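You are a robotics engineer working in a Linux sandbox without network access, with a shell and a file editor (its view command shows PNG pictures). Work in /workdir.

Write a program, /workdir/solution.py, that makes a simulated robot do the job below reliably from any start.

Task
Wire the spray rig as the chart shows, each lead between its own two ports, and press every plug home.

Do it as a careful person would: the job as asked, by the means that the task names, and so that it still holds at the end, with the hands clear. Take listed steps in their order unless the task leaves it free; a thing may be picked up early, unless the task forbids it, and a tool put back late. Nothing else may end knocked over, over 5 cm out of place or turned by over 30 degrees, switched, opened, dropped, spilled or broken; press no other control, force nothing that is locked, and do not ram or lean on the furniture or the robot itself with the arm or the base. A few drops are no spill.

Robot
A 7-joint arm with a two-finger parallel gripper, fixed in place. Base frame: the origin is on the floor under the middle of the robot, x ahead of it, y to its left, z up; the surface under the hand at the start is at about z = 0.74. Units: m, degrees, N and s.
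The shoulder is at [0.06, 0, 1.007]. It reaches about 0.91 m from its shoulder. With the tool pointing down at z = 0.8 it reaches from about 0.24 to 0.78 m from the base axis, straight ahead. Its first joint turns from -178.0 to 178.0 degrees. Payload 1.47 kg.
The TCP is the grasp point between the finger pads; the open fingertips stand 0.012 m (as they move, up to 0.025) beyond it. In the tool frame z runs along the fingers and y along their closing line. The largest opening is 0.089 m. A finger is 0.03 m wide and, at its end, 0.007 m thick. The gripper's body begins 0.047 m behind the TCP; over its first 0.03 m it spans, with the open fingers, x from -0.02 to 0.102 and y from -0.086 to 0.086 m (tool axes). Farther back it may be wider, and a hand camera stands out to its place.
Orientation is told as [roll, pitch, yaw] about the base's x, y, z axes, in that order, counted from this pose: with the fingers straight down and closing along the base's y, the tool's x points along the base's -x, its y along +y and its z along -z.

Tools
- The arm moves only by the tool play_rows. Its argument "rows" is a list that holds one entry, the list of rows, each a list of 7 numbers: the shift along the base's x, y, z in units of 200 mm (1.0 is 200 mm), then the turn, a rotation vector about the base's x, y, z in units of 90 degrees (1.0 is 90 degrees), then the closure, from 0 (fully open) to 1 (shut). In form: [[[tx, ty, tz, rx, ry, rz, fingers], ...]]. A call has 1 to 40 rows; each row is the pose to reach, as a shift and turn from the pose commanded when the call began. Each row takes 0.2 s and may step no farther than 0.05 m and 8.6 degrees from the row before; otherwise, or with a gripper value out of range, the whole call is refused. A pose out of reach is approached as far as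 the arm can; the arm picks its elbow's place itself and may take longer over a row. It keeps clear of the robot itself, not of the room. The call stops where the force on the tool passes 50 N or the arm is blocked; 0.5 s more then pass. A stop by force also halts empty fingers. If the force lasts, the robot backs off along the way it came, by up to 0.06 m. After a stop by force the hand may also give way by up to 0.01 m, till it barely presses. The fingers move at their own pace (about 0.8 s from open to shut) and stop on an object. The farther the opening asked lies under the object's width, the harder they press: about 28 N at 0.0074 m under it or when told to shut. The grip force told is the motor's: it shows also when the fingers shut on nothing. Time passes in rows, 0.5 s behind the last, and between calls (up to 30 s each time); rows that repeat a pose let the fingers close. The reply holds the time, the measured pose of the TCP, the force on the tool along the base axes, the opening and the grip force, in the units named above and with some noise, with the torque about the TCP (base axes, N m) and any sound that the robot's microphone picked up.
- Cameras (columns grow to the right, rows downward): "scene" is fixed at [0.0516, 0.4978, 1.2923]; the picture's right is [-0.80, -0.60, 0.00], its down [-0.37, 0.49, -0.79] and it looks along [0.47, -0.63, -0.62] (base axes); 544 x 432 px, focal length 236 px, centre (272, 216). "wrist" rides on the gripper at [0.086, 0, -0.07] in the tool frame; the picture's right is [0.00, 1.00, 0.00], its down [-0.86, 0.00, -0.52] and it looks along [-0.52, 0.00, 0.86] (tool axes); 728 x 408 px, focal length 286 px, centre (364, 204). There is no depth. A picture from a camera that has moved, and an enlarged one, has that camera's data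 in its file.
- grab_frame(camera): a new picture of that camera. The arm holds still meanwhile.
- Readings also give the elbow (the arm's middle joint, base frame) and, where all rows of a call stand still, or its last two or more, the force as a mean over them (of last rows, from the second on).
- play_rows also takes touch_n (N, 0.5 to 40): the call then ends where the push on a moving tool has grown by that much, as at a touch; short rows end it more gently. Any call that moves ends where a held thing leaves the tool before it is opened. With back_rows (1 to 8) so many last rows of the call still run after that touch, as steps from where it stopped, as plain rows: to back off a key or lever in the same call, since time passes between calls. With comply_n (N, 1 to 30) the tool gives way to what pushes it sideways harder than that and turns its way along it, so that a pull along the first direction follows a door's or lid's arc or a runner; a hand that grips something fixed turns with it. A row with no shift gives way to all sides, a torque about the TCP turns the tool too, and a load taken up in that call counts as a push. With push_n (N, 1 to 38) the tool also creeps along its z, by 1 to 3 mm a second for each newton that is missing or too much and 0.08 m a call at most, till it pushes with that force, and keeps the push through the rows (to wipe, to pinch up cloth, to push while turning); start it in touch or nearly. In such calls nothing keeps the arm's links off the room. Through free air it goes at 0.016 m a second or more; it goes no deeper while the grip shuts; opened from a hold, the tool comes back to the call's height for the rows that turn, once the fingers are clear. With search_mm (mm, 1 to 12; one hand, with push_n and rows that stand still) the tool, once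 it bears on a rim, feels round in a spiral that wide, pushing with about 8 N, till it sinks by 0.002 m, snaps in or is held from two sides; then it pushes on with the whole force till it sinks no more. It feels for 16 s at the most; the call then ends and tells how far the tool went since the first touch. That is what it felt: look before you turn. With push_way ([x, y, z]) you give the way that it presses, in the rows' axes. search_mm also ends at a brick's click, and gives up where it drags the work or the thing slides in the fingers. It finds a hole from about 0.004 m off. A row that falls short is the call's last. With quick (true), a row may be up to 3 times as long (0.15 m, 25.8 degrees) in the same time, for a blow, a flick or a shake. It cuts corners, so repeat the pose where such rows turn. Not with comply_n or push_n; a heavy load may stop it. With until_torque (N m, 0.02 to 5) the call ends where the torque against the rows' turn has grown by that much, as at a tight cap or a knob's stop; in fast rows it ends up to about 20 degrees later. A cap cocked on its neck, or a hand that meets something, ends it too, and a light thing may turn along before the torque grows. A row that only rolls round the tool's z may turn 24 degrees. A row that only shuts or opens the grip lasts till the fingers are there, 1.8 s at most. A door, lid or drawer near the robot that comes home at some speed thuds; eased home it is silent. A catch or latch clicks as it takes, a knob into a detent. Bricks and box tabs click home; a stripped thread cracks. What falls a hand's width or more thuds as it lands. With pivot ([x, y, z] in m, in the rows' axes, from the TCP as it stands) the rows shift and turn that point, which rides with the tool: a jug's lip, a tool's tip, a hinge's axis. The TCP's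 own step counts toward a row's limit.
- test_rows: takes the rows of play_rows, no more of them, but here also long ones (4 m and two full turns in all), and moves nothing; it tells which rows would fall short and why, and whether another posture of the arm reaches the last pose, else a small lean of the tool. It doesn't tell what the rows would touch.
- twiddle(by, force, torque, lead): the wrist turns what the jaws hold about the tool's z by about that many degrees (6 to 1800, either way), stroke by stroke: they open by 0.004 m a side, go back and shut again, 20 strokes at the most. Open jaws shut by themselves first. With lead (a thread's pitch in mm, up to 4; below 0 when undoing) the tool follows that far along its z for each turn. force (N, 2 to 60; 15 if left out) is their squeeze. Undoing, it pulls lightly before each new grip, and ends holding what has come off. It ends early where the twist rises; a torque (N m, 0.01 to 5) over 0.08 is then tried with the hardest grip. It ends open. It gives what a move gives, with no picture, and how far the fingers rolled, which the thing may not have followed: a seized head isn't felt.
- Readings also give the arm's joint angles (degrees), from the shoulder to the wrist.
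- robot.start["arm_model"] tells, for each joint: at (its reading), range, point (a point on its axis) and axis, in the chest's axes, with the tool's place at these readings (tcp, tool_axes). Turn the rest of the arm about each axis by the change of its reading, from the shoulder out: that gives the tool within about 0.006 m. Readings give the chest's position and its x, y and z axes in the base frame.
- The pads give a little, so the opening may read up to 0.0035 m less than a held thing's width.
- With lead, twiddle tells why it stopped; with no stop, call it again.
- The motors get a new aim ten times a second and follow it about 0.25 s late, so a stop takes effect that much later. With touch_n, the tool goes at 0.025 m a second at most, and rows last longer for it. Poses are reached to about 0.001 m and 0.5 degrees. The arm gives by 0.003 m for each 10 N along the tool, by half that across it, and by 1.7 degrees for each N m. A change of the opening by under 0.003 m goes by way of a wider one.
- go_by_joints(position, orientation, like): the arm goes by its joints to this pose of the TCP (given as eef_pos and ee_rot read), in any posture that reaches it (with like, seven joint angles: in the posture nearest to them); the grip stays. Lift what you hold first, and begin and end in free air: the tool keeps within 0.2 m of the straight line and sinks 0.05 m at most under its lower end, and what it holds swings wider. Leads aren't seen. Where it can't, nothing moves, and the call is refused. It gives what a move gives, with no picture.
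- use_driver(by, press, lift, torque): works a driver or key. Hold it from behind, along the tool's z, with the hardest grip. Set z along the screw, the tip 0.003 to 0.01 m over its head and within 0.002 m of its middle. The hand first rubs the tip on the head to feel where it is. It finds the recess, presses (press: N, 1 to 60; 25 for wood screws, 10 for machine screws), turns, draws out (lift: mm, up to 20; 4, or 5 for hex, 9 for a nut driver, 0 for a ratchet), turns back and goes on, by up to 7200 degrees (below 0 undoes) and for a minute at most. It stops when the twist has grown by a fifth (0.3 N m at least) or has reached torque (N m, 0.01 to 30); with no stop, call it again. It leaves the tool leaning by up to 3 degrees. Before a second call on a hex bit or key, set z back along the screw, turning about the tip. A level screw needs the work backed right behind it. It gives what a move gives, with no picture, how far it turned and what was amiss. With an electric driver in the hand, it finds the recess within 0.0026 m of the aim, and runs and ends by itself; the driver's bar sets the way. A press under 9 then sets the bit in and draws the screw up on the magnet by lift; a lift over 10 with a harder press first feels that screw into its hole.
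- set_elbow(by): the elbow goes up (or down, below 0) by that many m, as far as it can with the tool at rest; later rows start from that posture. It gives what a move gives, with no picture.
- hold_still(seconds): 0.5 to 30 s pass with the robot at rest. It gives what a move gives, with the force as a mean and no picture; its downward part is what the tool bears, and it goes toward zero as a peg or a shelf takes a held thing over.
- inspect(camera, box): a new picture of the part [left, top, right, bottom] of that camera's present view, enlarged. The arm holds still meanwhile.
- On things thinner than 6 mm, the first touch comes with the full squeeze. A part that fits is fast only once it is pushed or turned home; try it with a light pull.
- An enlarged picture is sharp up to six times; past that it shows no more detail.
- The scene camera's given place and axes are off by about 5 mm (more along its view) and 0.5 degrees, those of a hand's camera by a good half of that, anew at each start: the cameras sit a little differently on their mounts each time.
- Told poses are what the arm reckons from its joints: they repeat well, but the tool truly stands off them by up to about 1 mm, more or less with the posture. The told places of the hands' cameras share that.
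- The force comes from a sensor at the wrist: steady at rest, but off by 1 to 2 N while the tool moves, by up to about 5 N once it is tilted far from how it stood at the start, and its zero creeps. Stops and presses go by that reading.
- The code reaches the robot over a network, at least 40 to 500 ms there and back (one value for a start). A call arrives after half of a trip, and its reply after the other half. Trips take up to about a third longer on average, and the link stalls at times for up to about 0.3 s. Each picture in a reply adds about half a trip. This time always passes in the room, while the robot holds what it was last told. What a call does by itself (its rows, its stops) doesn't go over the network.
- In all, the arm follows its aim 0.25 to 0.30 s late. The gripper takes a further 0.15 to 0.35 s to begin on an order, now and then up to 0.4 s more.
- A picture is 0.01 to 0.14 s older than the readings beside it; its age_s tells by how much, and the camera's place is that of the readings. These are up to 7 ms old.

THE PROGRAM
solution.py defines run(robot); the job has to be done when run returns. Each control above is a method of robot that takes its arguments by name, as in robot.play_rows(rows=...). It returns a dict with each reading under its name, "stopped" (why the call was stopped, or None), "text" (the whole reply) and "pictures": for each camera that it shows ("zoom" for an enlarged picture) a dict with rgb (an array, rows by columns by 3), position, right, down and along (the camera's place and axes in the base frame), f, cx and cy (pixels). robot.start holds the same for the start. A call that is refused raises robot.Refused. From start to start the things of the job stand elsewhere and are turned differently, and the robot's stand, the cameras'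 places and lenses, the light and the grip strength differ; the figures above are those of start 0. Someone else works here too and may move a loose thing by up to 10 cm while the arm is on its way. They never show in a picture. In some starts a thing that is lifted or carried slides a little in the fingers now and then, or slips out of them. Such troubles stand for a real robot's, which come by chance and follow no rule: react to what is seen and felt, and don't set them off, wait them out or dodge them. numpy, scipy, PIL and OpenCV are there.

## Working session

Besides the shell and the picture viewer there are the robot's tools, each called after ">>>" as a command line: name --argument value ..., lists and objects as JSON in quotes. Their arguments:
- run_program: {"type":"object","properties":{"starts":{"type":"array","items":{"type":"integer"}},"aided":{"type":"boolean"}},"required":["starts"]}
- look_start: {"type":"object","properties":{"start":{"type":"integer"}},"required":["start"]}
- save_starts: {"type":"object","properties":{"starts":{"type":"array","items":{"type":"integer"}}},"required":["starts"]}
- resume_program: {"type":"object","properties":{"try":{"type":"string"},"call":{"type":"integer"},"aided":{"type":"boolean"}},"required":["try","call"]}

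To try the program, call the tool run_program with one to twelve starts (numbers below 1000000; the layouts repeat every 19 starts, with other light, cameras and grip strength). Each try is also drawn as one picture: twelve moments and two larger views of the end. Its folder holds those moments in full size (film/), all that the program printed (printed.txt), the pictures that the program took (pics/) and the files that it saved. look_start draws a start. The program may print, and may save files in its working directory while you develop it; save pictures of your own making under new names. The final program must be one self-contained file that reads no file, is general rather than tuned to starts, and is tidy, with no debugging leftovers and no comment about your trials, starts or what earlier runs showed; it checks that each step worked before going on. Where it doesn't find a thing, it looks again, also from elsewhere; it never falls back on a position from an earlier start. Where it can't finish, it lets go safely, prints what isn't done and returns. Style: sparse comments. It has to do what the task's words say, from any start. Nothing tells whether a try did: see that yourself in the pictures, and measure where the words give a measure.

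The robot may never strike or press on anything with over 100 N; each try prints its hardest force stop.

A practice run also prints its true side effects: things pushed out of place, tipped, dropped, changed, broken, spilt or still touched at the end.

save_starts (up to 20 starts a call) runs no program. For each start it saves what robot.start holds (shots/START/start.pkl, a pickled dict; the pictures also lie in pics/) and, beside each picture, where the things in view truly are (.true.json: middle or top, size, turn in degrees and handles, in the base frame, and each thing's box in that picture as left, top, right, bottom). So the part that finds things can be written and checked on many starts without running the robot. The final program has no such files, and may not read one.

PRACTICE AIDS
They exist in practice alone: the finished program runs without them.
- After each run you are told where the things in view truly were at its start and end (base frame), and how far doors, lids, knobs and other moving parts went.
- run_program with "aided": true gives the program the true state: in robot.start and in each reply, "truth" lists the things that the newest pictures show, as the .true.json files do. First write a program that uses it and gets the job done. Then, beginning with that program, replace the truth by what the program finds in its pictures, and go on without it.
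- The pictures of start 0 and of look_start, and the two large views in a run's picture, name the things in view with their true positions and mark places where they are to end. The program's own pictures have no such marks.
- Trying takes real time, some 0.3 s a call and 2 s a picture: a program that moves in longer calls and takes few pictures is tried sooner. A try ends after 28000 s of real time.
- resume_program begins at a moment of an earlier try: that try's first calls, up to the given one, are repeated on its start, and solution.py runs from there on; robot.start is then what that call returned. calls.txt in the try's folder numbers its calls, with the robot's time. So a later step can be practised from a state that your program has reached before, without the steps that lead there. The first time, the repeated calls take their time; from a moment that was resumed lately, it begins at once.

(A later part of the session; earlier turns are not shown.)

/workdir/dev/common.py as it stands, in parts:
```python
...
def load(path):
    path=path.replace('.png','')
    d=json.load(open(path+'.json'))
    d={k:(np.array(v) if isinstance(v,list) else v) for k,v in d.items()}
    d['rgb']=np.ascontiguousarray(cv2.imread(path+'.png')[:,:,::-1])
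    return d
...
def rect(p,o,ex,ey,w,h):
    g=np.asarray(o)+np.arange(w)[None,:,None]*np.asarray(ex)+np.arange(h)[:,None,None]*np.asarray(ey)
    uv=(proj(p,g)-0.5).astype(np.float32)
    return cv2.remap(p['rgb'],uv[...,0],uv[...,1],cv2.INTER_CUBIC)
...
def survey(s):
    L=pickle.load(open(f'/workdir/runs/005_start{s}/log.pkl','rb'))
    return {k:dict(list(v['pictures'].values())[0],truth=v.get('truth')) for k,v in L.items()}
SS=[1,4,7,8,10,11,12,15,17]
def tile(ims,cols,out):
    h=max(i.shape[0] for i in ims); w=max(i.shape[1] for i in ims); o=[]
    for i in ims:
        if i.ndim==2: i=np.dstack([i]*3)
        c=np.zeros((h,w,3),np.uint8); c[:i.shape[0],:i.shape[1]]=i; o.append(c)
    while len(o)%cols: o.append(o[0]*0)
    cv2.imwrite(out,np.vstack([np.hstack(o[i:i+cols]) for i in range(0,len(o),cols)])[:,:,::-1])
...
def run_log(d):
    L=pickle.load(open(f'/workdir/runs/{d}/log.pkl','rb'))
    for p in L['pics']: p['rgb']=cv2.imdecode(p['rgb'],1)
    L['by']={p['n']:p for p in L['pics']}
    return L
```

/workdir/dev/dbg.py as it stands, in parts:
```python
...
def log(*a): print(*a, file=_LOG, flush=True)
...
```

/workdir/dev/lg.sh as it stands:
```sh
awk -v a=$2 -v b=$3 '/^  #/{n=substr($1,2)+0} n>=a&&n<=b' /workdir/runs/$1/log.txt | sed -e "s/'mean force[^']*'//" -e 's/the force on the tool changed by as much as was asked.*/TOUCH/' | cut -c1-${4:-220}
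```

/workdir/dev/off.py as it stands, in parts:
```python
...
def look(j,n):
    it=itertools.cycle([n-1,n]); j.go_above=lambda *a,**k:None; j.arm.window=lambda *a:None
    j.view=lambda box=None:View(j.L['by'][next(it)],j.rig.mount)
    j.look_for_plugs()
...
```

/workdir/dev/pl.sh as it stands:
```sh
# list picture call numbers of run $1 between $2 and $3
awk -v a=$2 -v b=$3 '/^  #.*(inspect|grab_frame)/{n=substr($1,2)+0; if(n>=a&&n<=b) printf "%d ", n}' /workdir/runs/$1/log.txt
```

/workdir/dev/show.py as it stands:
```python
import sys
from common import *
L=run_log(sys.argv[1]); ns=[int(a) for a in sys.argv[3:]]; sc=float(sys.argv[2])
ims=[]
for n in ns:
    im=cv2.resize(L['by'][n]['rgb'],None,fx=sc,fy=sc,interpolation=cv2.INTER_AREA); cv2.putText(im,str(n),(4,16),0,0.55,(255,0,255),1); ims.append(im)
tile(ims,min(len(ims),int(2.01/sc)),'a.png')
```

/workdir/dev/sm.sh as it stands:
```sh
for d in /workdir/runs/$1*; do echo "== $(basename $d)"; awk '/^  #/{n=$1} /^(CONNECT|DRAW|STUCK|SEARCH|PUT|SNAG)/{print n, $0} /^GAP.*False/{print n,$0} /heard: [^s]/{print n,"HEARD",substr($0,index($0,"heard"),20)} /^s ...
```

```bash
cd /workdir/dev; sed -i 's/|SNAG)/|SNAG|GIVE)/' sm.sh; sh sm.sh 011; grep -E "^(seen|GAP|CONNECT)" ../runs/011_start14/log.txt
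```

```text
== 011_start0
#21 DRAW green [ 0.6198 -0.2011] [56.  0.] [ 0.5773 -0.1587] 96;#52 green 7 (0, 0);#75 green 5 (0, 0);#99 PUT yellow [0.4892 0.0785] 267 [0.3153 0.1251] 267;#102 GIVE [ 0.49 -1.27 -0.  ];#103 GIVE [ 0.46 -1.33 -0.  ];#104 GIVE [ 0.64 -1.39 -0.  ];#105 GIVE [ 0.48 -1.32 -0.  ];#106 GIVE [ 0.5  -1.25 -0.  ];#115 DRAW yellow [0.5276 0.1121] [104.   0.] [0.3676 0.1121] 104;#147 red 0 (1, 0);#170 red 3 (1, 0);#193 blue 4 (0, 0);#216 blue 1 (0, 0);#239 yellow 2 (1, 0);#264 yellow 6 (1, -15);
== 011_start13
#21 DRAW green [ 0.6011 -0.3479] [67.  0.] [ 0.5492 -0.3779] 67;#41 DRAW red [0.6188 0.0645] [266.   0.] [0.4066 0.2766] 266;#68 short 0.0091 0.0;#68 STUCK the fingers came down on something;#81 short 0.0001 0.0045;#87 green 7 (0, -15);#111 PUT yellow [ 0.4548 -0.0455] 278 [ 0.3148 -0.0455] 278;#133 PUT yellow [ 0.5012 -0.0387] 283 [ 0.3612 -0.0387] 283;#155 red 0 (1, 0);#178 red 3 (1, 0);#205 green 5 (0, 0);#228 blue 4 (0, 0);#254 blue 1 (0, 0);#277 yellow 2 (1, 0);#303 yellow 6 (1, -30);
== 011_start14
#21 DRAW red [0.6301 0.1617] [337.   0.] [0.5001 0.3868] 337;#27 short 0.0024 0.0;#29 STUCK the fingers did not shut on the cable alone;#38 DRAW red [0.5978 0.1513] [234.   0.] [0.4578 0.3938] 234;#70 PUT yellow [ 0.4389 -0.0173] 284 [ 0.3189 -0.0173] 284;#93 PUT yellow [ 0.4856 -0.0045] 285 [ 0.3656 -0.0045] 285;#116 red 0 (1, 0);#140 red 3 (1, 0);#164 green 7 (0, 0);#168 GAP 0.0079 False;#169 SEARCH 0.0009 True;#183 short 0.0022 0.0045;#188 green 5 (0, 0);#212 blue 4 (0, 0);#235 blue 1 (0, 0);#259 yellow 2 (1, 0);#284 yellow 6 (1, -15);
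== 011_start15
#20 STUCK the red lead cannot be taken hold of;#29 DRAW green [ 0.6104 -0.4629] [81.  0.] [ 0.3333 -0.6229] 81;#49 DRAW red [0.6396 0.1153] [29. 12.] [0.5643 0.1179] 29;#70 DRAW red [0.6167 0.0027] [111.   0.] [0.4815 0.039 ] 111;#91 DRAW red [0.5386 0.0171] [109.   0.] [0.3386 0.0171] 109;#97 short 0.0033 0.0;#122 PUT blue [ 0.4867 -0.2177] 112 [ 0.3267 -0.2177] 112;#144 PUT blue [ 0.5279 -0.1993] 97 [ 0.3734 -0.1579] 97;#165 yellow 2 (1, 0);#191 yellow 6 (1, -15);#208 STUCK out of reach;#224 green 5 (0, 0);#249 green 7 (0, 0);#262 DRAW red [ 0.3665 -0.0231] [139.   0.] [0.4184 0.0069] 179;#282 DRAW red [0.4253 0.008 ] [172.   0.] [0.4553 0.06  ] 212;#301 STUCK the red lead cannot be taken hold of;#316 blue 4 (0, 0);#339 blue 1 (0, 0);#352 DRAW red [0.4623 0.0686] [209.   0.] [0.3823 0.2071] 209;#358 short 0.0148 0.0;#358 STUCK the fingers came down on something;#366 DRAW red [0.4415 0.0573] [205.   0.] [0.4715 0.1093] 245;#387 DRAW red [0.4775 0.1294] [251.   0.] [0.5375 0.1294] 251;#393 short 0.003 0.0;#395 STUCK the fingers did not shut on the cable alone;#404 DRAW red [0.4716 0.1061] [241.   0.] [0.4416 0.158 ] 241;#432 short 0.002 0.0;#437 red 3 (0, 0);#461 red 0 (0, 0);
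== 011_start16
#21 DRAW red [0.6195 0.1155] [270.   0.] [0.3932 0.3417] 270;#54 green 7 (0, 0);#73 short 0.0008 0.0045;#78 green 5 (0, 0);#104 PUT yellow [ 0.4468 -0.0045] 271 [ 0.3268 -0.0045] 271;#126 PUT yellow [ 0.4934 -0.0013] 275 [ 0.3734 -0.0013] 275;#147 red 0 (1, 0);#170 red 3 (1, 0);#193 blue 4 (0, 0);#216 blue 1 (0, 0);#239 yellow 2 (1, 0);#244 GIVE [-1.59  0.17  0.  ];#264 yellow 6 (1, -15);
== 011_start17
#21 DRAW red [0.6173 0.0818] [108.   0.] [0.5373 0.2203] 108;#52 PUT yellow [ 0.4623 -0.0753] 270 [ 0.3223 -0.0753] 270;#74 PUT yellow [ 0.5089 -0.0753] 274 [ 0.3689 -0.0753] 274;#98 PUT red [0.5887 0.0434] 305 [ 0.3766 -0.1687] 265;#119 blue 4 (0, 0);#142 blue 1 (0, 0);#165 red 0 (1, 0);#190 red 3 (1, 0);#213 green 7 (0, 0);#237 green 5 (0, 0);#262 yellow 2 (1, 0);#286 yellow 6 (1, -15);
== 011_start18
#26 STUCK the green lead cannot be taken hold of;#31 DRAW green [ 0.6385 -0.4247] [-23.  12.] [ 0.4696 -0.4734] -23;#53 DRAW red [0.629  0.2868] [339.   0.] [0.499 0.512] 339;#83 green 7 (0, 0);#106 green 5 (0, 0);#129 red 0 (1, 0);#153 red 3 (1, 0);#177 PUT yellow [ 0.4393 -0.0672] 286 [ 0.3393 -0.0672] 286;#199 blue 4 (0, 0);#222 blue 1 (0, 0);#246 yellow 2 (1, 0);#270 yellow 6 (1, -15);
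== 011_start6
#25 DRAW green [ 0.6438 -0.4329] [-19.  12.] [ 0.3889 -0.4346] -19;#46 DRAW red [0.6175 0.0261] [111.   0.] [0.5402 0.0053] 111;#76 green 7 (0, 0);#94 short 0.0025 0.0045;#99 green 5 (0, 0);#104 GIVE [-1.48 -0.12  0.  ];#113 DRAW red [ 0.5786 -0.0258] [123.   0.] [ 0.5267 -0.0558] 123;#144 PUT yellow [0.4668 0.0167] 254 [0.3268 0.0167] 254;#155 DRAW yellow [0.4913 0.1529] [288.   0.] [0.265  0.3792] 288;#187 blue 4 (0, 0);#210 blue 1 (0, 0);#223 DRAW red [0.4209 0.1664] [124.   0.] [0.4809 0.1664] 124;#253 red 0 (1, 0);#277 red 3 (1, 0);#296 short 0.0017 0.0045;#301 yellow 2 (1, 0);#325 yellow 6 (0, 0);
== 011_start7
#21 DRAW red [0.6185 0.1586] [277.   0.] [0.4106 0.2786] 277;#43 DRAW green [ 0.6178 -0.3092] [60.  0.] [ 0.5478 -0.4305] 60;#75 PUT blue [ 0.4737 -0.2144] 100 [ 0.3192 -0.173 ] 100;#97 PUT blue [ 0.5207 -0.2049] 100 [ 0.3662 -0.1635] 100;#100 GIVE [-1.37  0.37  0.  ];#102 GIVE [-1.27  0.51  0.  ];#103 GIVE [-1.27  0.47  0.  ];#121 green 7 (0, 0);#144 green 5 (0, 0);#168 yellow 2 (1, 0);#191 yellow 6 (1, 0);#209 short -0.0007 0.0045;#214 red 0 (1, 0);#233 short 0.0008 0.0045;#238 red 3 (1, 0);#261 blue 4 (0, 0);#284 blue 1 (0, 0);
CONNECT red 0 (1, 0)
GAP 0.0003 True
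CONNECT red 3 (1, 0)
GAP 0.0002 True
CONNECT green 7 (0, 0)
GAP 0.0079 False
CONNECT green 5 (0, 0)
GAP 0.0003 True
CONNECT blue 4 (0, 0)
GAP 0.0006 True
CONNECT blue 1 (0, 0)
GAP 0.0 True
CONNECT yellow 2 (1, 0)
GAP 0.0006 True
CONNECT yellow 6 (1, -15)
GAP 0.001 True
seen 0 [-0.8203 -0.2295 -0.1452] 0.91
seen 1 [-1.0023 -0.2141 -0.0934] 0.89
seen 2 [-0.9275 -0.0474 -0.0163] 0.89
seen 3 [-1.0601 -0.3508 -0.0315] 0.9
seen 4 [-1.1035  0.0664 -0.0656] 0.9
seen 5 [-0.9526  0.1383  0.0871] 0.91
seen 6 [-0.9378 -0.0158 -0.0719] 0.9
seen 7 [0.0379 0.5731 0.0508] 0.94
```

```bash
cd /workdir/dev; sh lg.sh 011_start14 163 173 230 | grep -v STEP; python3 - <<'EOF'
from common import *
L=run_log('011_start14'); last=None
for p in L['pics']:
    if p['n']>163 and p['truth']:
        g=[t['centre'] for t in p['truth'] if t['name']=='green plug' and t['centre'][1]<-.44]
        if g and g!=last: print(p['n'],g); last=g
print([p['n'] for p in L['pics']][-10:])
EOF
python3 show.py 011_start14 1 295 303
```

```text
  #163 inspect
grip [0.2151 0.2016 0.8463] 19.7 0.69 0.16351016
  #164 test_rows ['every row is in reach']
CONNECT green 7 (0, 0)
  #165 play {'touch_n': 3.5} 385.8 [0.6234, -0.4604, 0.7938] [0.1, -19.4, -0.2] F [-0.1, 0.1, -0.5] w 0.0153 [-31, 54, -16, 69, 36, 46, 117] []
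  #166 inspect
grip [ 0.5552  0.0954 -0.2328] 16.8 0.79 0.53439623
aside [0.     0.0002 0.    ]
  #167 play {'touch_n': 3.5} 388.2 [0.6396, -0.4605, 0.7947] [0.0, -17.0, -0.1] F [-0.2, 0.0, -0.3] w 0.0148 [-30, 59, -18, 61, 34, 51, 122] []
  #168 play {'touch_n': 17.0} 391.2 [0.6477, -0.4607, 0.7975] [0.4, -16.9, 0.0] F [-3.3, 2.8, 3.6] w 0.0148 [-31, 61, -18, 56, 33, 54, 123] ["stopped in row 12: TOUCH
GAP 0.0079 False
  #169 play {'push_n': 17.0, 'search_mm': 4} 394.8 [0.6565, -0.4603, 0.7995] [0.5, -12.3, -0.3] F [-3.6, 1.6, 1.5] w 0.0148 [-32, 68, -20, 41, 29, 64, 130] [, 'the tool went since the first touch: [0.0077, 0.0001, 0.002]', 'heard:
SEARCH 0.0009 True
  #170 play  396.6 [0.6573, -0.4603, 0.7997] [0.6, -12.3, -0.4] F [-0.2, 0.2, -0.2] w 0.0239 [-32, 69, -19, 40, 29, 64, 130] []
  #171 play {'touch_n': 3.5} 400.3 [0.6441, -0.461, 0.8575] [0.6, -12.3, -0.4] F [-0.4, -0.1, -0.4] w 0.0239 [-32, 61, -20, 45, 29, 67, 129] []
  #172 play {'touch_n': 3.5} 404.1 [0.6314, -0.4614, 0.9161] [0.6, -12.3, -0.4] F [-0.1, -0.1, -0.5] w 0.0239 [-32, 56, -21, 45, 27, 73, 130] []
  #173 play  405.2 [0.6312, -0.4613, 0.9401] [0.5, -12.3, -0.4] F [0.0, -0.3, 0.2] w 0.0239 [-33, 57, -21, 39, 27, 77, 131] 
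166 [[0.635, -0.46, 0.771]]
176 [[0.664, -0.46, 0.773]]
[286, 295, 296, 297, 298, 299, 300, 301, 302, 303]
```

View /workdir/dev/a.png

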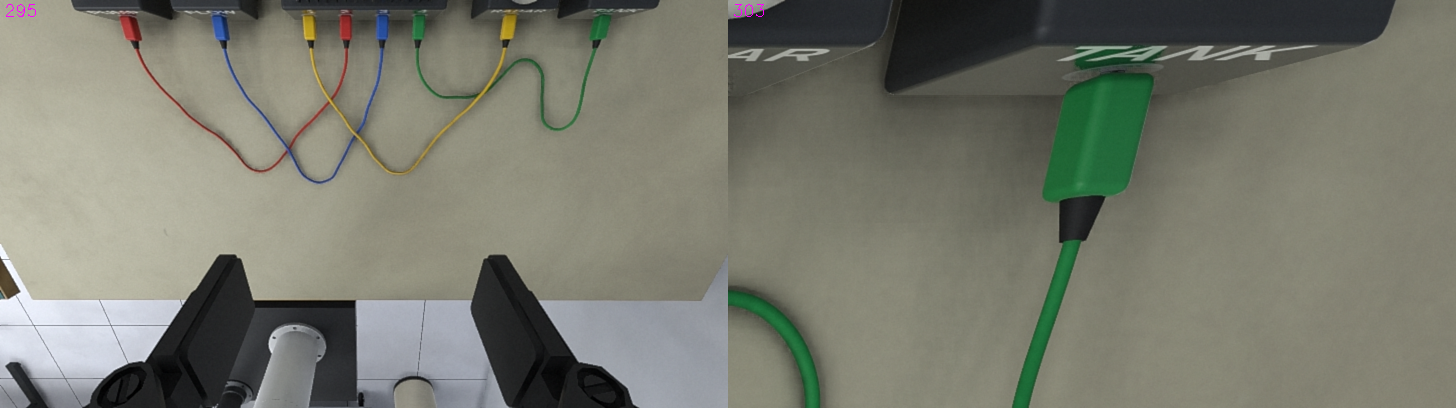

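```bash
cd /workdir; grep -n -E "^ *(168|169|170)\b" runs/011_start14/calls.txt | cut -c1-150; cat > solution.py <<'EOF'
import numpy as np
def show(robot,tag):
    r=robot.grab_frame(camera='scene'); print(tag,[t['centre'] for t in r['truth'] if t['name']=='green plug'])
def run(robot):
    show(robot,'start')
    r=robot.play_rows(rows=[[[0.0015*(i+1)/.2,0,0,0,0,0,1] for i in range(9)]],touch_n=17); print(r['eef_pos'],r['ee_rot'],r['wrist_force'],r['stopped'],r.get('heard'))
    show(robot,'pushed')
    r=robot.play_rows(rows=[[[0,0,0,0,0,0,.73]]*3]); show(robot,'open')
    r=robot.play_rows(rows=[[[-.03,0,.15,0,0,0,.73]]*3]); show(robot,'up')
EOF
```

```text
168:168 391.2 s play_rows
169:169 394.8 s play_rows
170:170 396.6 s play_rows
```

>>> resume_program --try "011_start14" --call 169 --aided true

```text
start 14: the program ran to its end; ended at 402 s after 7 calls; force stops 0; side effects: none; picture: runs/012_start14/film.png
truly, at the start (base frame, m): red lead middle [0.613, 0.055, 0.743]; red plug middle [0.582, -0.085, 0.747], turned -20.0 degrees; red plug middle [0.63, -0.087, 0.747], turned -31.0 degrees; blue lead middle [0.529, -0.261, 0.743]; blue plug middle [0.434, -0.155, 0.747], turned -140.0 degrees; blue plug middle [0.474, -0.129, 0.747], turned -134.0 degrees; yellow lead middle [0.428, 0.114, 0.743]; yellow plug middle [0.441, -0.028, 0.747], turned -11.0 degrees; yellow plug middle [0.487, -0.016, 0.747], turned 34.0 degrees; green lead middle [0.599, -0.311, 0.744]; green plug middle [0.54, -0.187, 0.747], turned 35.0 degrees; green plug middle [0.584, -0.166, 0.747], turned 97.0 degrees
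truly, at the end (base frame, m): red lead middle [0.545, 0.019, 0.753]; red plug middle [0.666, -0.126, 0.772], turned 135.0 degrees; red plug middle [0.666, 0.16, 0.772], turned -124.0 degrees; blue lead middle [0.529, -0.261, 0.743]; blue plug middle [0.434, -0.155, 0.747], turned 137.0 degrees; blue plug middle [0.474, -0.129, 0.747], turned 141.0 degrees; yellow lead middle [0.354, 0.116, 0.743]; yellow plug middle [0.321, -0.028, 0.747], turned 74.0 degrees; yellow plug middle [0.368, -0.02, 0.747], turned -102.0 degrees; green lead middle [0.57, -0.403, 0.756]; green plug middle [0.664, -0.46, 0.773], turned 165.0 degrees; torch middle [0.87, -0.7, 0.762], turned -55.0 degrees; wiring chart middle [0.876, -0.173, 0.918], turned -91.0 degrees
start [[0.525, -0.222, 0.75], [0.665, -0.46, 0.775]]
[0.6566, -0.4606, 0.7994] [0.7, -12.1, -0.2] [-4.5, 1.9, 1.2] stopped in row 6: the force on the tool changed by as much as was asked; the commanded pose now lies on the row's line, as far along as the tool got None
pushed [[0.525, -0.222, 0.75], [0.665, -0.46, 0.775]]
open [[0.525, -0.222, 0.75], [0.664, -0.46, 0.773]]
up [[0.525, -0.222, 0.75], [0.664, -0.46, 0.773]]
```

```bash
cd /workdir; sh dev/lg.sh 010_start15 262 267 330; cat > solution.py <<'EOF'
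import numpy as np
def show(robot,tag):
    r=robot.grab_frame(camera='scene'); print(tag,[t['centre'] for t in r['truth'] if t['name']=='green plug'][-1])
def p(r): print(r['eef_pos'],r['ee_rot'],r['wrist_force'],(r['stopped'] or '')[:90],r.get('heard'))
def run(robot):
    show(robot,'start'); p(robot.start)
    r=robot.play_rows(rows=[[[0,0,0,0,0,0,1]]*4],push_n=4,search_mm=4,push_way=[1,0,0]); p(r); print(r['text'][-200:])
    show(robot,'searched')
    r=robot.play_rows(rows=[[[0.0015*(i+1)/.2,0,0,0,0,0,1] for i in range(14)]],touch_n=17); p(r)
    show(robot,'pushed')
    r=robot.play_rows(rows=[[[0,0,0,0,0,0,.73]]*3]); show(robot,'open')
EOF
```

```text
  #262 play {'touch_n': 3.5} 536.6 [0.6279, 0.0403, 0.7946] [0.1, -10.3, -0.2] F [0.2, 0.1, 0.1] w 0.0154 [30, 29, -27, 114, 23, 30, 168] []
  #263 inspect
grip [0.2404 0.3    0.3196] 10.3 0.81 0.7253235
aside [-0.      0.0001 -0.0006]
  #264 play {'touch_n': 3.5} 538.8 [0.644, 0.0401, 0.794] [0.1, -10.3, -0.2] F [0.0, -0.3, 0.0] w 0.0154 [29, 32, -26, 110, 24, 31, 168] []
  #265 play {'touch_n': 17.0} 541.6 [0.6519, 0.0399, 0.7953] [-0.4, -10.0, 0.0] F [-2.0, -0.5, 2.4] w 0.0154 [29, 33, -26, 107, 23, 33, 168] ["stopped in row 11: TOUCH
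GAP 0.0087 False
  #266 play {'push_n': 17.0, 'search_mm': 4} 544.7 [0.6609, 0.0398, 0.7965] [0.3, -7.1, 0.0] F [-1.1, 0.0, 0.5] w 0.0154 [27, 36, -26, 102, 23, 39, 168] [, 'the tool went since the first touch: [0.0078, 0.0, 0.0013]', 'heard: snap', 'stopped in row 5: it sank and bears again, or is held from two sides; the commanded pose is now 
SEARCH 0.0009 True
  #267 play  546.5 [0.6609, 0.0398, 0.7965] [0.3, -7.1, 0.0] F [-0.2, 0.0, -0.1] w 0.024 [27, 36, -26, 102, 23, 39, 168] []
```

>>> resume_program --try "011_start14" --call 168 --aided true

```text
start 14: the program ran to its end; ended at 414 s after 7 calls; force stops 0; side effects: none; picture: runs/013_start14/film.png
truly, at the start (base frame, m): red lead middle [0.613, 0.055, 0.743]; red plug middle [0.582, -0.085, 0.747], turned -20.0 degrees; red plug middle [0.63, -0.087, 0.747], turned -31.0 degrees; blue lead middle [0.529, -0.261, 0.743]; blue plug middle [0.434, -0.155, 0.747], turned -140.0 degrees; blue plug middle [0.474, -0.129, 0.747], turned -134.0 degrees; yellow lead middle [0.428, 0.114, 0.743]; yellow plug middle [0.441, -0.028, 0.747], turned -11.0 degrees; yellow plug middle [0.487, -0.016, 0.747], turned 34.0 degrees; green lead middle [0.599, -0.311, 0.744]; green plug middle [0.54, -0.187, 0.747], turned 35.0 degrees; green plug middle [0.584, -0.166, 0.747], turned 97.0 degrees
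truly, at the end (base frame, m): red lead middle [0.545, 0.019, 0.753]; red plug middle [0.666, -0.126, 0.772], turned 135.0 degrees; red plug middle [0.666, 0.16, 0.772], turned -124.0 degrees; blue lead middle [0.529, -0.261, 0.743]; blue plug middle [0.434, -0.155, 0.747], turned 139.0 degrees; blue plug middle [0.474, -0.129, 0.747], turned 146.0 degrees; yellow lead middle [0.354, 0.116, 0.743]; yellow plug middle [0.321, -0.028, 0.747], turned 74.0 degrees; yellow plug middle [0.368, -0.02, 0.747], turned -102.0 degrees; green lead middle [0.569, -0.403, 0.756]; green plug middle [0.665, -0.46, 0.773], turned -165.0 degrees; torch middle [0.87, -0.7, 0.762], turned -55.0 degrees; wiring chart middle [0.876, -0.173, 0.918], turned -91.0 degrees
start [0.658, -0.46, 0.774]
[0.6477, -0.4606, 0.7973] [0.4, -16.9, 0.0] [-3.3, 2.8, 3.6] stopped in row 12: the force on the tool changed by as much as was asked; the commanded po None
[0.6517, -0.4595, 0.7987] [-1.8, -14.9, 0.4] [-3.9, 1.3, -3.8]  None
t the tool's z of: [50.0, -330.0]
the tool went since the first touch: [0.004, 0.0011, 0.0013]
chest position: [-0.0001, 0.0001, 1.0069]
chest axes: [[1.0, 0.0, 0.0], [0.0, 1.0, 0.0], [0.0, 0.0, 1.0]]
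searched [0.661, -0.46, 0.775]
[0.656, -0.4597, 0.7987] [-1.4, -14.2, 0.5] [-1.8, 1.7, -1.2] stopped in row 8: the force on the tool changed by as much as was asked; the commanded pos snap
pushed [0.665, -0.46, 0.774]
open [0.665, -0.46, 0.773]
```

```bash
cd /workdir/dev; cat > t11.py <<'EOF'
from common import *
import re,sys
np.set_printoptions(precision=1,suppress=True,linewidth=200)
R=[]
for d in sorted(sum([glob.glob('../runs/'+a+'*') for a in sys.argv[1:]],[])):
    ls=open(d+'/log.txt').read().split('\n'); L=run_log(os.path.basename(d))
    def pos(l): m=re.findall(r'\[([-\d., ]+)\]',l); return [np.array(eval(x)) for x in m[:3]]
    for i,l in enumerate(ls):
        if l.startswith('GAP') and "17.0" in ls[i-1] and 'play' in ls[i-2]:
            a,b=pos(ls[i-2]),pos(ls[i-1]); k=i
            while 'inspect' not in ls[k]: k-=1
            n=int(ls[k].split()[0][1:]); look=pos(ls[k-1])
            tr=[np.array(t['centre']) for t in L['by'][n]['truth'] or [] if 'plug' in t['name']]
            t=min(tr,key=lambda t:np.linalg.norm(t-look[0])) if tr else np.zeros(3)
            g=ls[k+1]; asd=np.array([float(x) for x in re.findall(r'-?\d+\.\d*',ls[k+2])]+[0,0])[:3]
            R.append([*((b[0]-a[0])[1:]*1000),(t[2]+a[0][2]-look[0][2]-.7722)*1000,(L['ports'][0,2]-.7722)*1000,asd[2]*1000,b[2][1],b[2][2],-a[1][1],a[1][1]-look[1][1],float(l.split()[1])*1000])
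            if 'False' in l: print(d,n,np.array(R[-1]))
R=np.array(R); print('dy dz zerr portz aside Fy Fz lean dlean gap',len(R)); print(R.mean(0)); print(R.std(0)); print(R.min(0)); print(R.max(0)); print(np.corrcoef(R.T)[1].round(2)*10)
print(R[np.argsort(-R[:,1])[:8]])
EOF
python3 t11.py 009 010 011
```

```text
Traceback (most recent call last):
  File "/workdir/dev/t11.py", line 12, in <module>
    n=int(ls[k].split()[0][1:]); look=pos(ls[k-1])
                                      ~~~^^^^^^^^^
  File "/workdir/dev/t11.py", line 7, in pos
    def pos(l): m=re.findall(r'\[([-\d., ]+)\]',l); return [np.array(eval(x)) for x in m[:3]]
                                                                     ~~~~^^^
  File "<string>", line 1
    3.7124 -1.6769  0.1711
                    ^^^^^^
SyntaxError: invalid syntax
```

```bash
cd /workdir/dev; sed -i "s/            n=int(ls\[k\].split()\[0\]\[1:\]); look/            if 'play' not in ls[k-1]: continue\n            n=int(ls[k].split()[0][1:]); look/" t11.py; python3 t11.py 009 010 011
```

```text
../runs/010_start15 263 [-0.2  1.3 -1.8 -0.  -0.6 -0.5  2.4 10.3  0.   8.7]
../runs/011_start14 166 [-0.2  2.8 -0.3  0.5  0.   2.8  3.6 17.   2.4  7.9]
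dy dz zerr portz aside Fy Fz lean dlean gap 181
[-0.   0.7 -0.6  0.2 -0.2  0.2  0.6 18.4  0.5  0.6]
[0.4 0.4 0.6 0.6 0.2 0.7 1.  3.2 1.1 0.9]
[-1.1 -0.7 -1.8 -1.5 -0.8 -1.4 -1.3  3.7 -0.7 -0.6]
[ 1.   2.8  1.2  1.3  0.4  2.8  3.7 29.1  5.6  8.7]
[-0.4 10.  -6.   0.6 -1.   1.3  3.7 -0.8  0.1  3.7]
[[-0.2  2.8 -0.3  0.5  0.   2.8  3.6 17.   2.4  7.9]
 [-0.4  1.7 -1.6  1.1 -0.   0.6  3.7 19.6  0.   0.8]
 [-0.1  1.6 -1.2  0.2 -0.3 -0.2  1.2 18.6  0.5  1.1]
 [ 0.3  1.6 -1.6 -0.  -0.5  0.2  0.2  7.   2.4  1. ]
 [-0.4  1.4 -1.2  0.3 -0.3  0.9  2.9  8.9  0.8  0.8]
 [ 0.5  1.4 -1.2 -0.  -0.2  0.   0.4 19.7  0.   0.4]
 [-0.4  1.4 -0.6  0.5 -0.5  0.7  1.4 18.9  0.5  1. ]
 [ 0.5  1.4 -1.2  0.3 -0.1  0.3  0.  20.   0.   0.9]]
```

```bash
cd /workdir/dev; sh pl.sh 011_start15 44 430; echo; sh lg.sh 011_start15 20 29 200 | grep -v play; sh lg.sh 011_start15 203 208 250;  sh lg.sh 011_start18 20 31 200 | grep -v play
```

```text
47 48 52 60 68 69 73 81 89 90 94 101 109 110 113 120 131 132 135 142 153 154 157 164 167 178 179 182 189 193 203 204 207 212 213 216 223 226 235 236 240 248 251 260 261 265 272 280 281 285 292 300 301 304 305 308 315 318 327 328 331 338 341 350 351 355 364 365 369 377 385 386 390 402 403 407 416 424 425 428 
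  #20 inspect
STEP [(-0.87, 'd', 'r', [0.661, -0.138], -124, 0.88), (-0.86, 'd', 'g', [0.655, -0.301], 112, 0.78), (-0.86, 'd', 'r', [0.625, -0.109], -126, 0.87), (-0.85, 'd', 'g', [0.61, -0.319], 112, 0.76), (0.77
STUCK the red lead cannot be taken hold of
  #21 go_b  37.9 [0.4949, -0.149, 1.1909] [-0.1, 13.0, 179.9] F [0.0, 0.2, 0.4] w 0.089 [-25, -10, 3, 94, 5, 83, -21] 
  #23 inspect
  #24 inspect
STEP [(-0.87, 'd', 'r', [0.661, -0.138], -124, 0.88), (-0.86, 'd', 'g', [0.655, -0.301], 113, 0.78), (-0.86, 'd', 'r', [0.624, -0.109], -126, 0.87), (-0.85, 'd', 'g', [0.61, -0.319], 112, 0.76), (0.77
  #25 test_rows ['would fall short: row 6, 7, 8, 9, 10 (row 6: the arm is stretched; short by 0.036 m and 12.0 degrees; another posture of the arm reaches the last pose']
  #26 test_rows ['would fall short: row 5 (row 5: the arm is stretched; short by 0.03 m and 5.0 degrees; another posture of the arm reaches the last pose)']
  #27 test_rows ['would fall short: row 5 (row 5: the arm is stretched; short by 0.03 m and 5.0 degrees; another posture of the arm reaches the last pose)']
  #28 test_rows ['would fall short: row 6, 7, 8, 9, 10 (row 6: the arm is stretched; short by 0.036 m and 12.0 degrees; another posture of the arm reaches the last pose']
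  #29 test_rows ['every row is in reach']
DRAW green [ 0.6104 -0.4629] [81.  0.] [ 0.3333 -0.6229] 81
  #203 inspect
  #204 inspect
STEP [(0.78, 'w', 'g', [0.549, -0.491], 58, 0.73), (0.85, 'w', 'g', [0.396, -0.487], 72, 0.63), (1.02, 'd', 'r', [0.418, -0.056], -11, 0.73), (1.02, 'd', 'r', [0.405, -0.039], -19, 0.66), (1.03, 'w', 'b', [0.372, -0.146], 103, 0.73), (1.05, 'w', 'b',
  #205 test_rows ['every row is in reach']
  #206 play  440.4 [0.5679, -0.4615, 0.9322] [0.1, 0.0, 57.8] F [0.0, 0.0, 0.0] w 0.0237 [-36, 51, -13, 47, 10, 82, 76] []
  #207 inspect
  #208 play  442.2 [0.544, -0.4972, 0.876] [-0.1, -17.8, 57.6] F [0.1, 0.1, 0.1] w 0.0237 [-51, 70, -2, 22, 18, 93, 70] ['out of reach, approached as far as the arm can: row 3 (row 3: the arm is stretched; short by 0.009 m and 2.0 degrees)']
STUCK out of reach
  #20 inspect
STEP [(-0.86, 'd', 'g', [0.654, -0.173], 118, 0.83), (-0.85, 'd', 'g', [0.611, -0.196], 118, 0.82), (-0.84, 'd', 'r', [0.634, 0.035], -106, 0.87), (0.78, 'w', 'b', [0.551, -0.089], 81, 0.82), (0.78, '
  #21 test_rows ['would fall short: row 10 (row 10: joint 7 at its end (1 is at the shoulder); short by 0.049 m and 0.0 degrees; another posture of the arm reaches the ']
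  #22 test_rows ['would fall short: row 7, 8, 9, 10 (row 7: joint 7 at its end (1 is at the shoulder); short by 0.004 m and 16.0 degrees; another posture of the arm rea']
  #23 test_rows ['would fall short: row 9, 10 (row 9: joint 7 at its end (1 is at the shoulder); short by 0.077 m and 0.0 degrees; another posture of the arm reaches th']
  #24 test_rows ['would fall short: row 7, 8, 9, 10 (row 7: joint 7 at its end (1 is at the shoulder); short by 0.004 m and 16.0 degrees; another posture of the arm rea']
  #25 test_rows ['would fall short: row 9, 10 (row 9: joint 7 at its end (1 is at the shoulder); short by 0.105 m and 0.0 degrees; another posture of the arm reaches th']
  #26 test_rows ['would fall short: row 7, 8, 9, 10 (row 7: joint 7 at its end (1 is at the shoulder); short by 0.004 m and 16.0 degrees; another posture of the arm rea']
STUCK the green lead cannot be taken hold of
  #27 go_b  35.1 [0.4948, -0.0994, 1.1912] [0.3, 12.9, -179.9] F [0.3, -0.2, 0.2] w 0.0888 [-13, -13, 0, 97, 2, 83, -14] 
  #29 inspect
  #30 inspect
STEP [(-0.86, 'd', 'g', [0.654, -0.173], 118, 0.83), (-0.85, 'd', 'g', [0.611, -0.196], 118, 0.81), (-0.84, 'd', 'r', [0.634, 0.035], -106, 0.86), (0.78, 'w', 'b', [0.55, -0.089], 81, 0.83), (0.78, 'w
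  #31 test_rows ['every row is in reach']
DRAW green [ 0.6385 -0.4247] [-23.  12.] [ 0.4696 -0.4734] -23
```

```bash
cd /workdir/dev; python3 show.py 011_start15 0.5 47 68 89 109 260 280 300 350 364 385 402 424
```

```text
(no output)
```

View /workdir/dev/a.png

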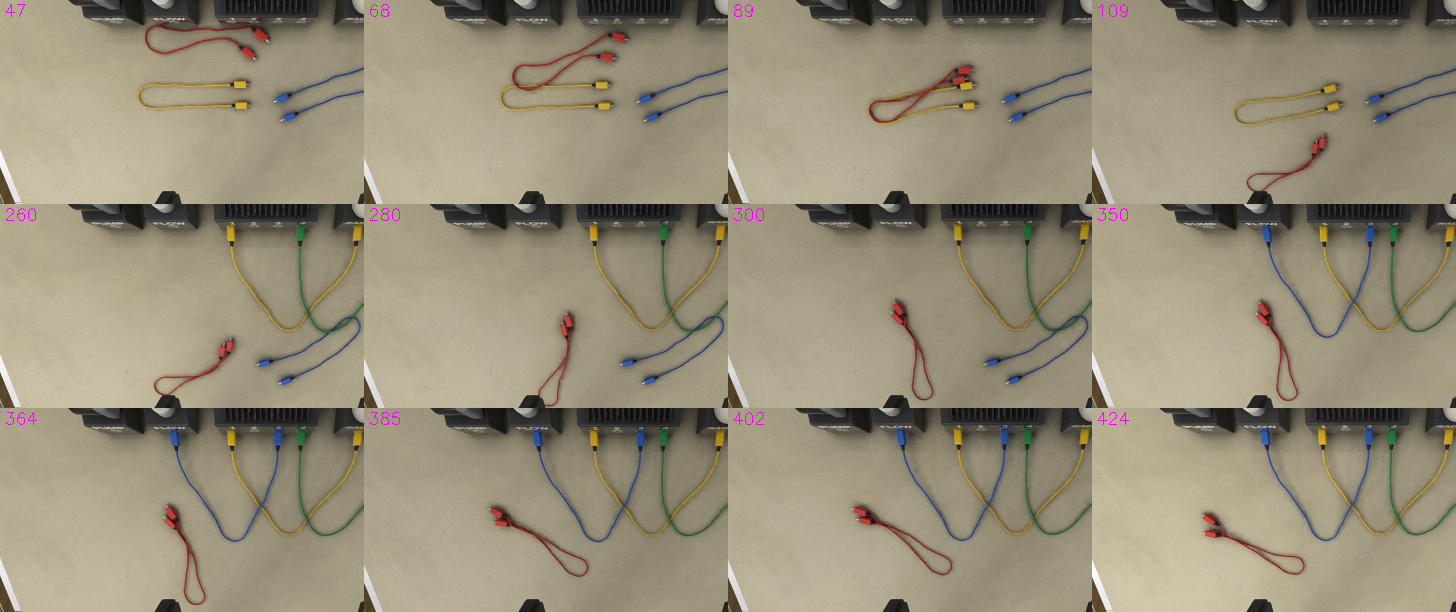

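```bash
cd /workdir/dev; python3 - <<'EOF'
from common import *
for s in range(19):
    o={}
    for f in glob.glob(f'../shots/{s}/**/*.true.json',recursive=True):
        d=json.load(open(f)); d=d if isinstance(d,list) else d.get('things',d)
        for t in d:
            if 'plug' not in t['name'] and 'lead' not in t['name'] and 'chart' not in t['name']: o[t['name']]=t.get('centre') or t.get('top')
    print(s,o)
ims=[]
for s in (0,2,7,13,14,18):
    p=pickle.load(open(f'../shots/{s}/start.pkl','rb'))['pictures']['scene']; p={k:np.array(v) if isinstance(v,list) else v for k,v in p.items()}
    im=rect(p,(1.1,.9,.74),(0,-.004,0),(-.004,0,0),480,260)
    for y in np.arange(-1,1,.2): cv2.line(im,(int((.9-y)/.004),250),(int((.9-y)/.004),260),(255,0,255)); cv2.putText(im,'%.1f'%y,(int((.9-y)/.004)-10,246),0,.3,(255,0,255))
    for x in np.arange(.2,1.1,.2): cv2.putText(im,'-%.1f'%x,(0,int((1.1-x)/.004)+3),0,.3,(255,0,255))
    ims.append(im)
tile(ims,3,'a.png')
EOF
```

```text
0 {}
1 {}
2 {}
3 {}
4 {}
5 {}
6 {}
7 {}
8 {}
9 {}
10 {}
11 {}
12 {}
13 {}
14 {}
15 {}
16 {}
17 {}
18 {}
```

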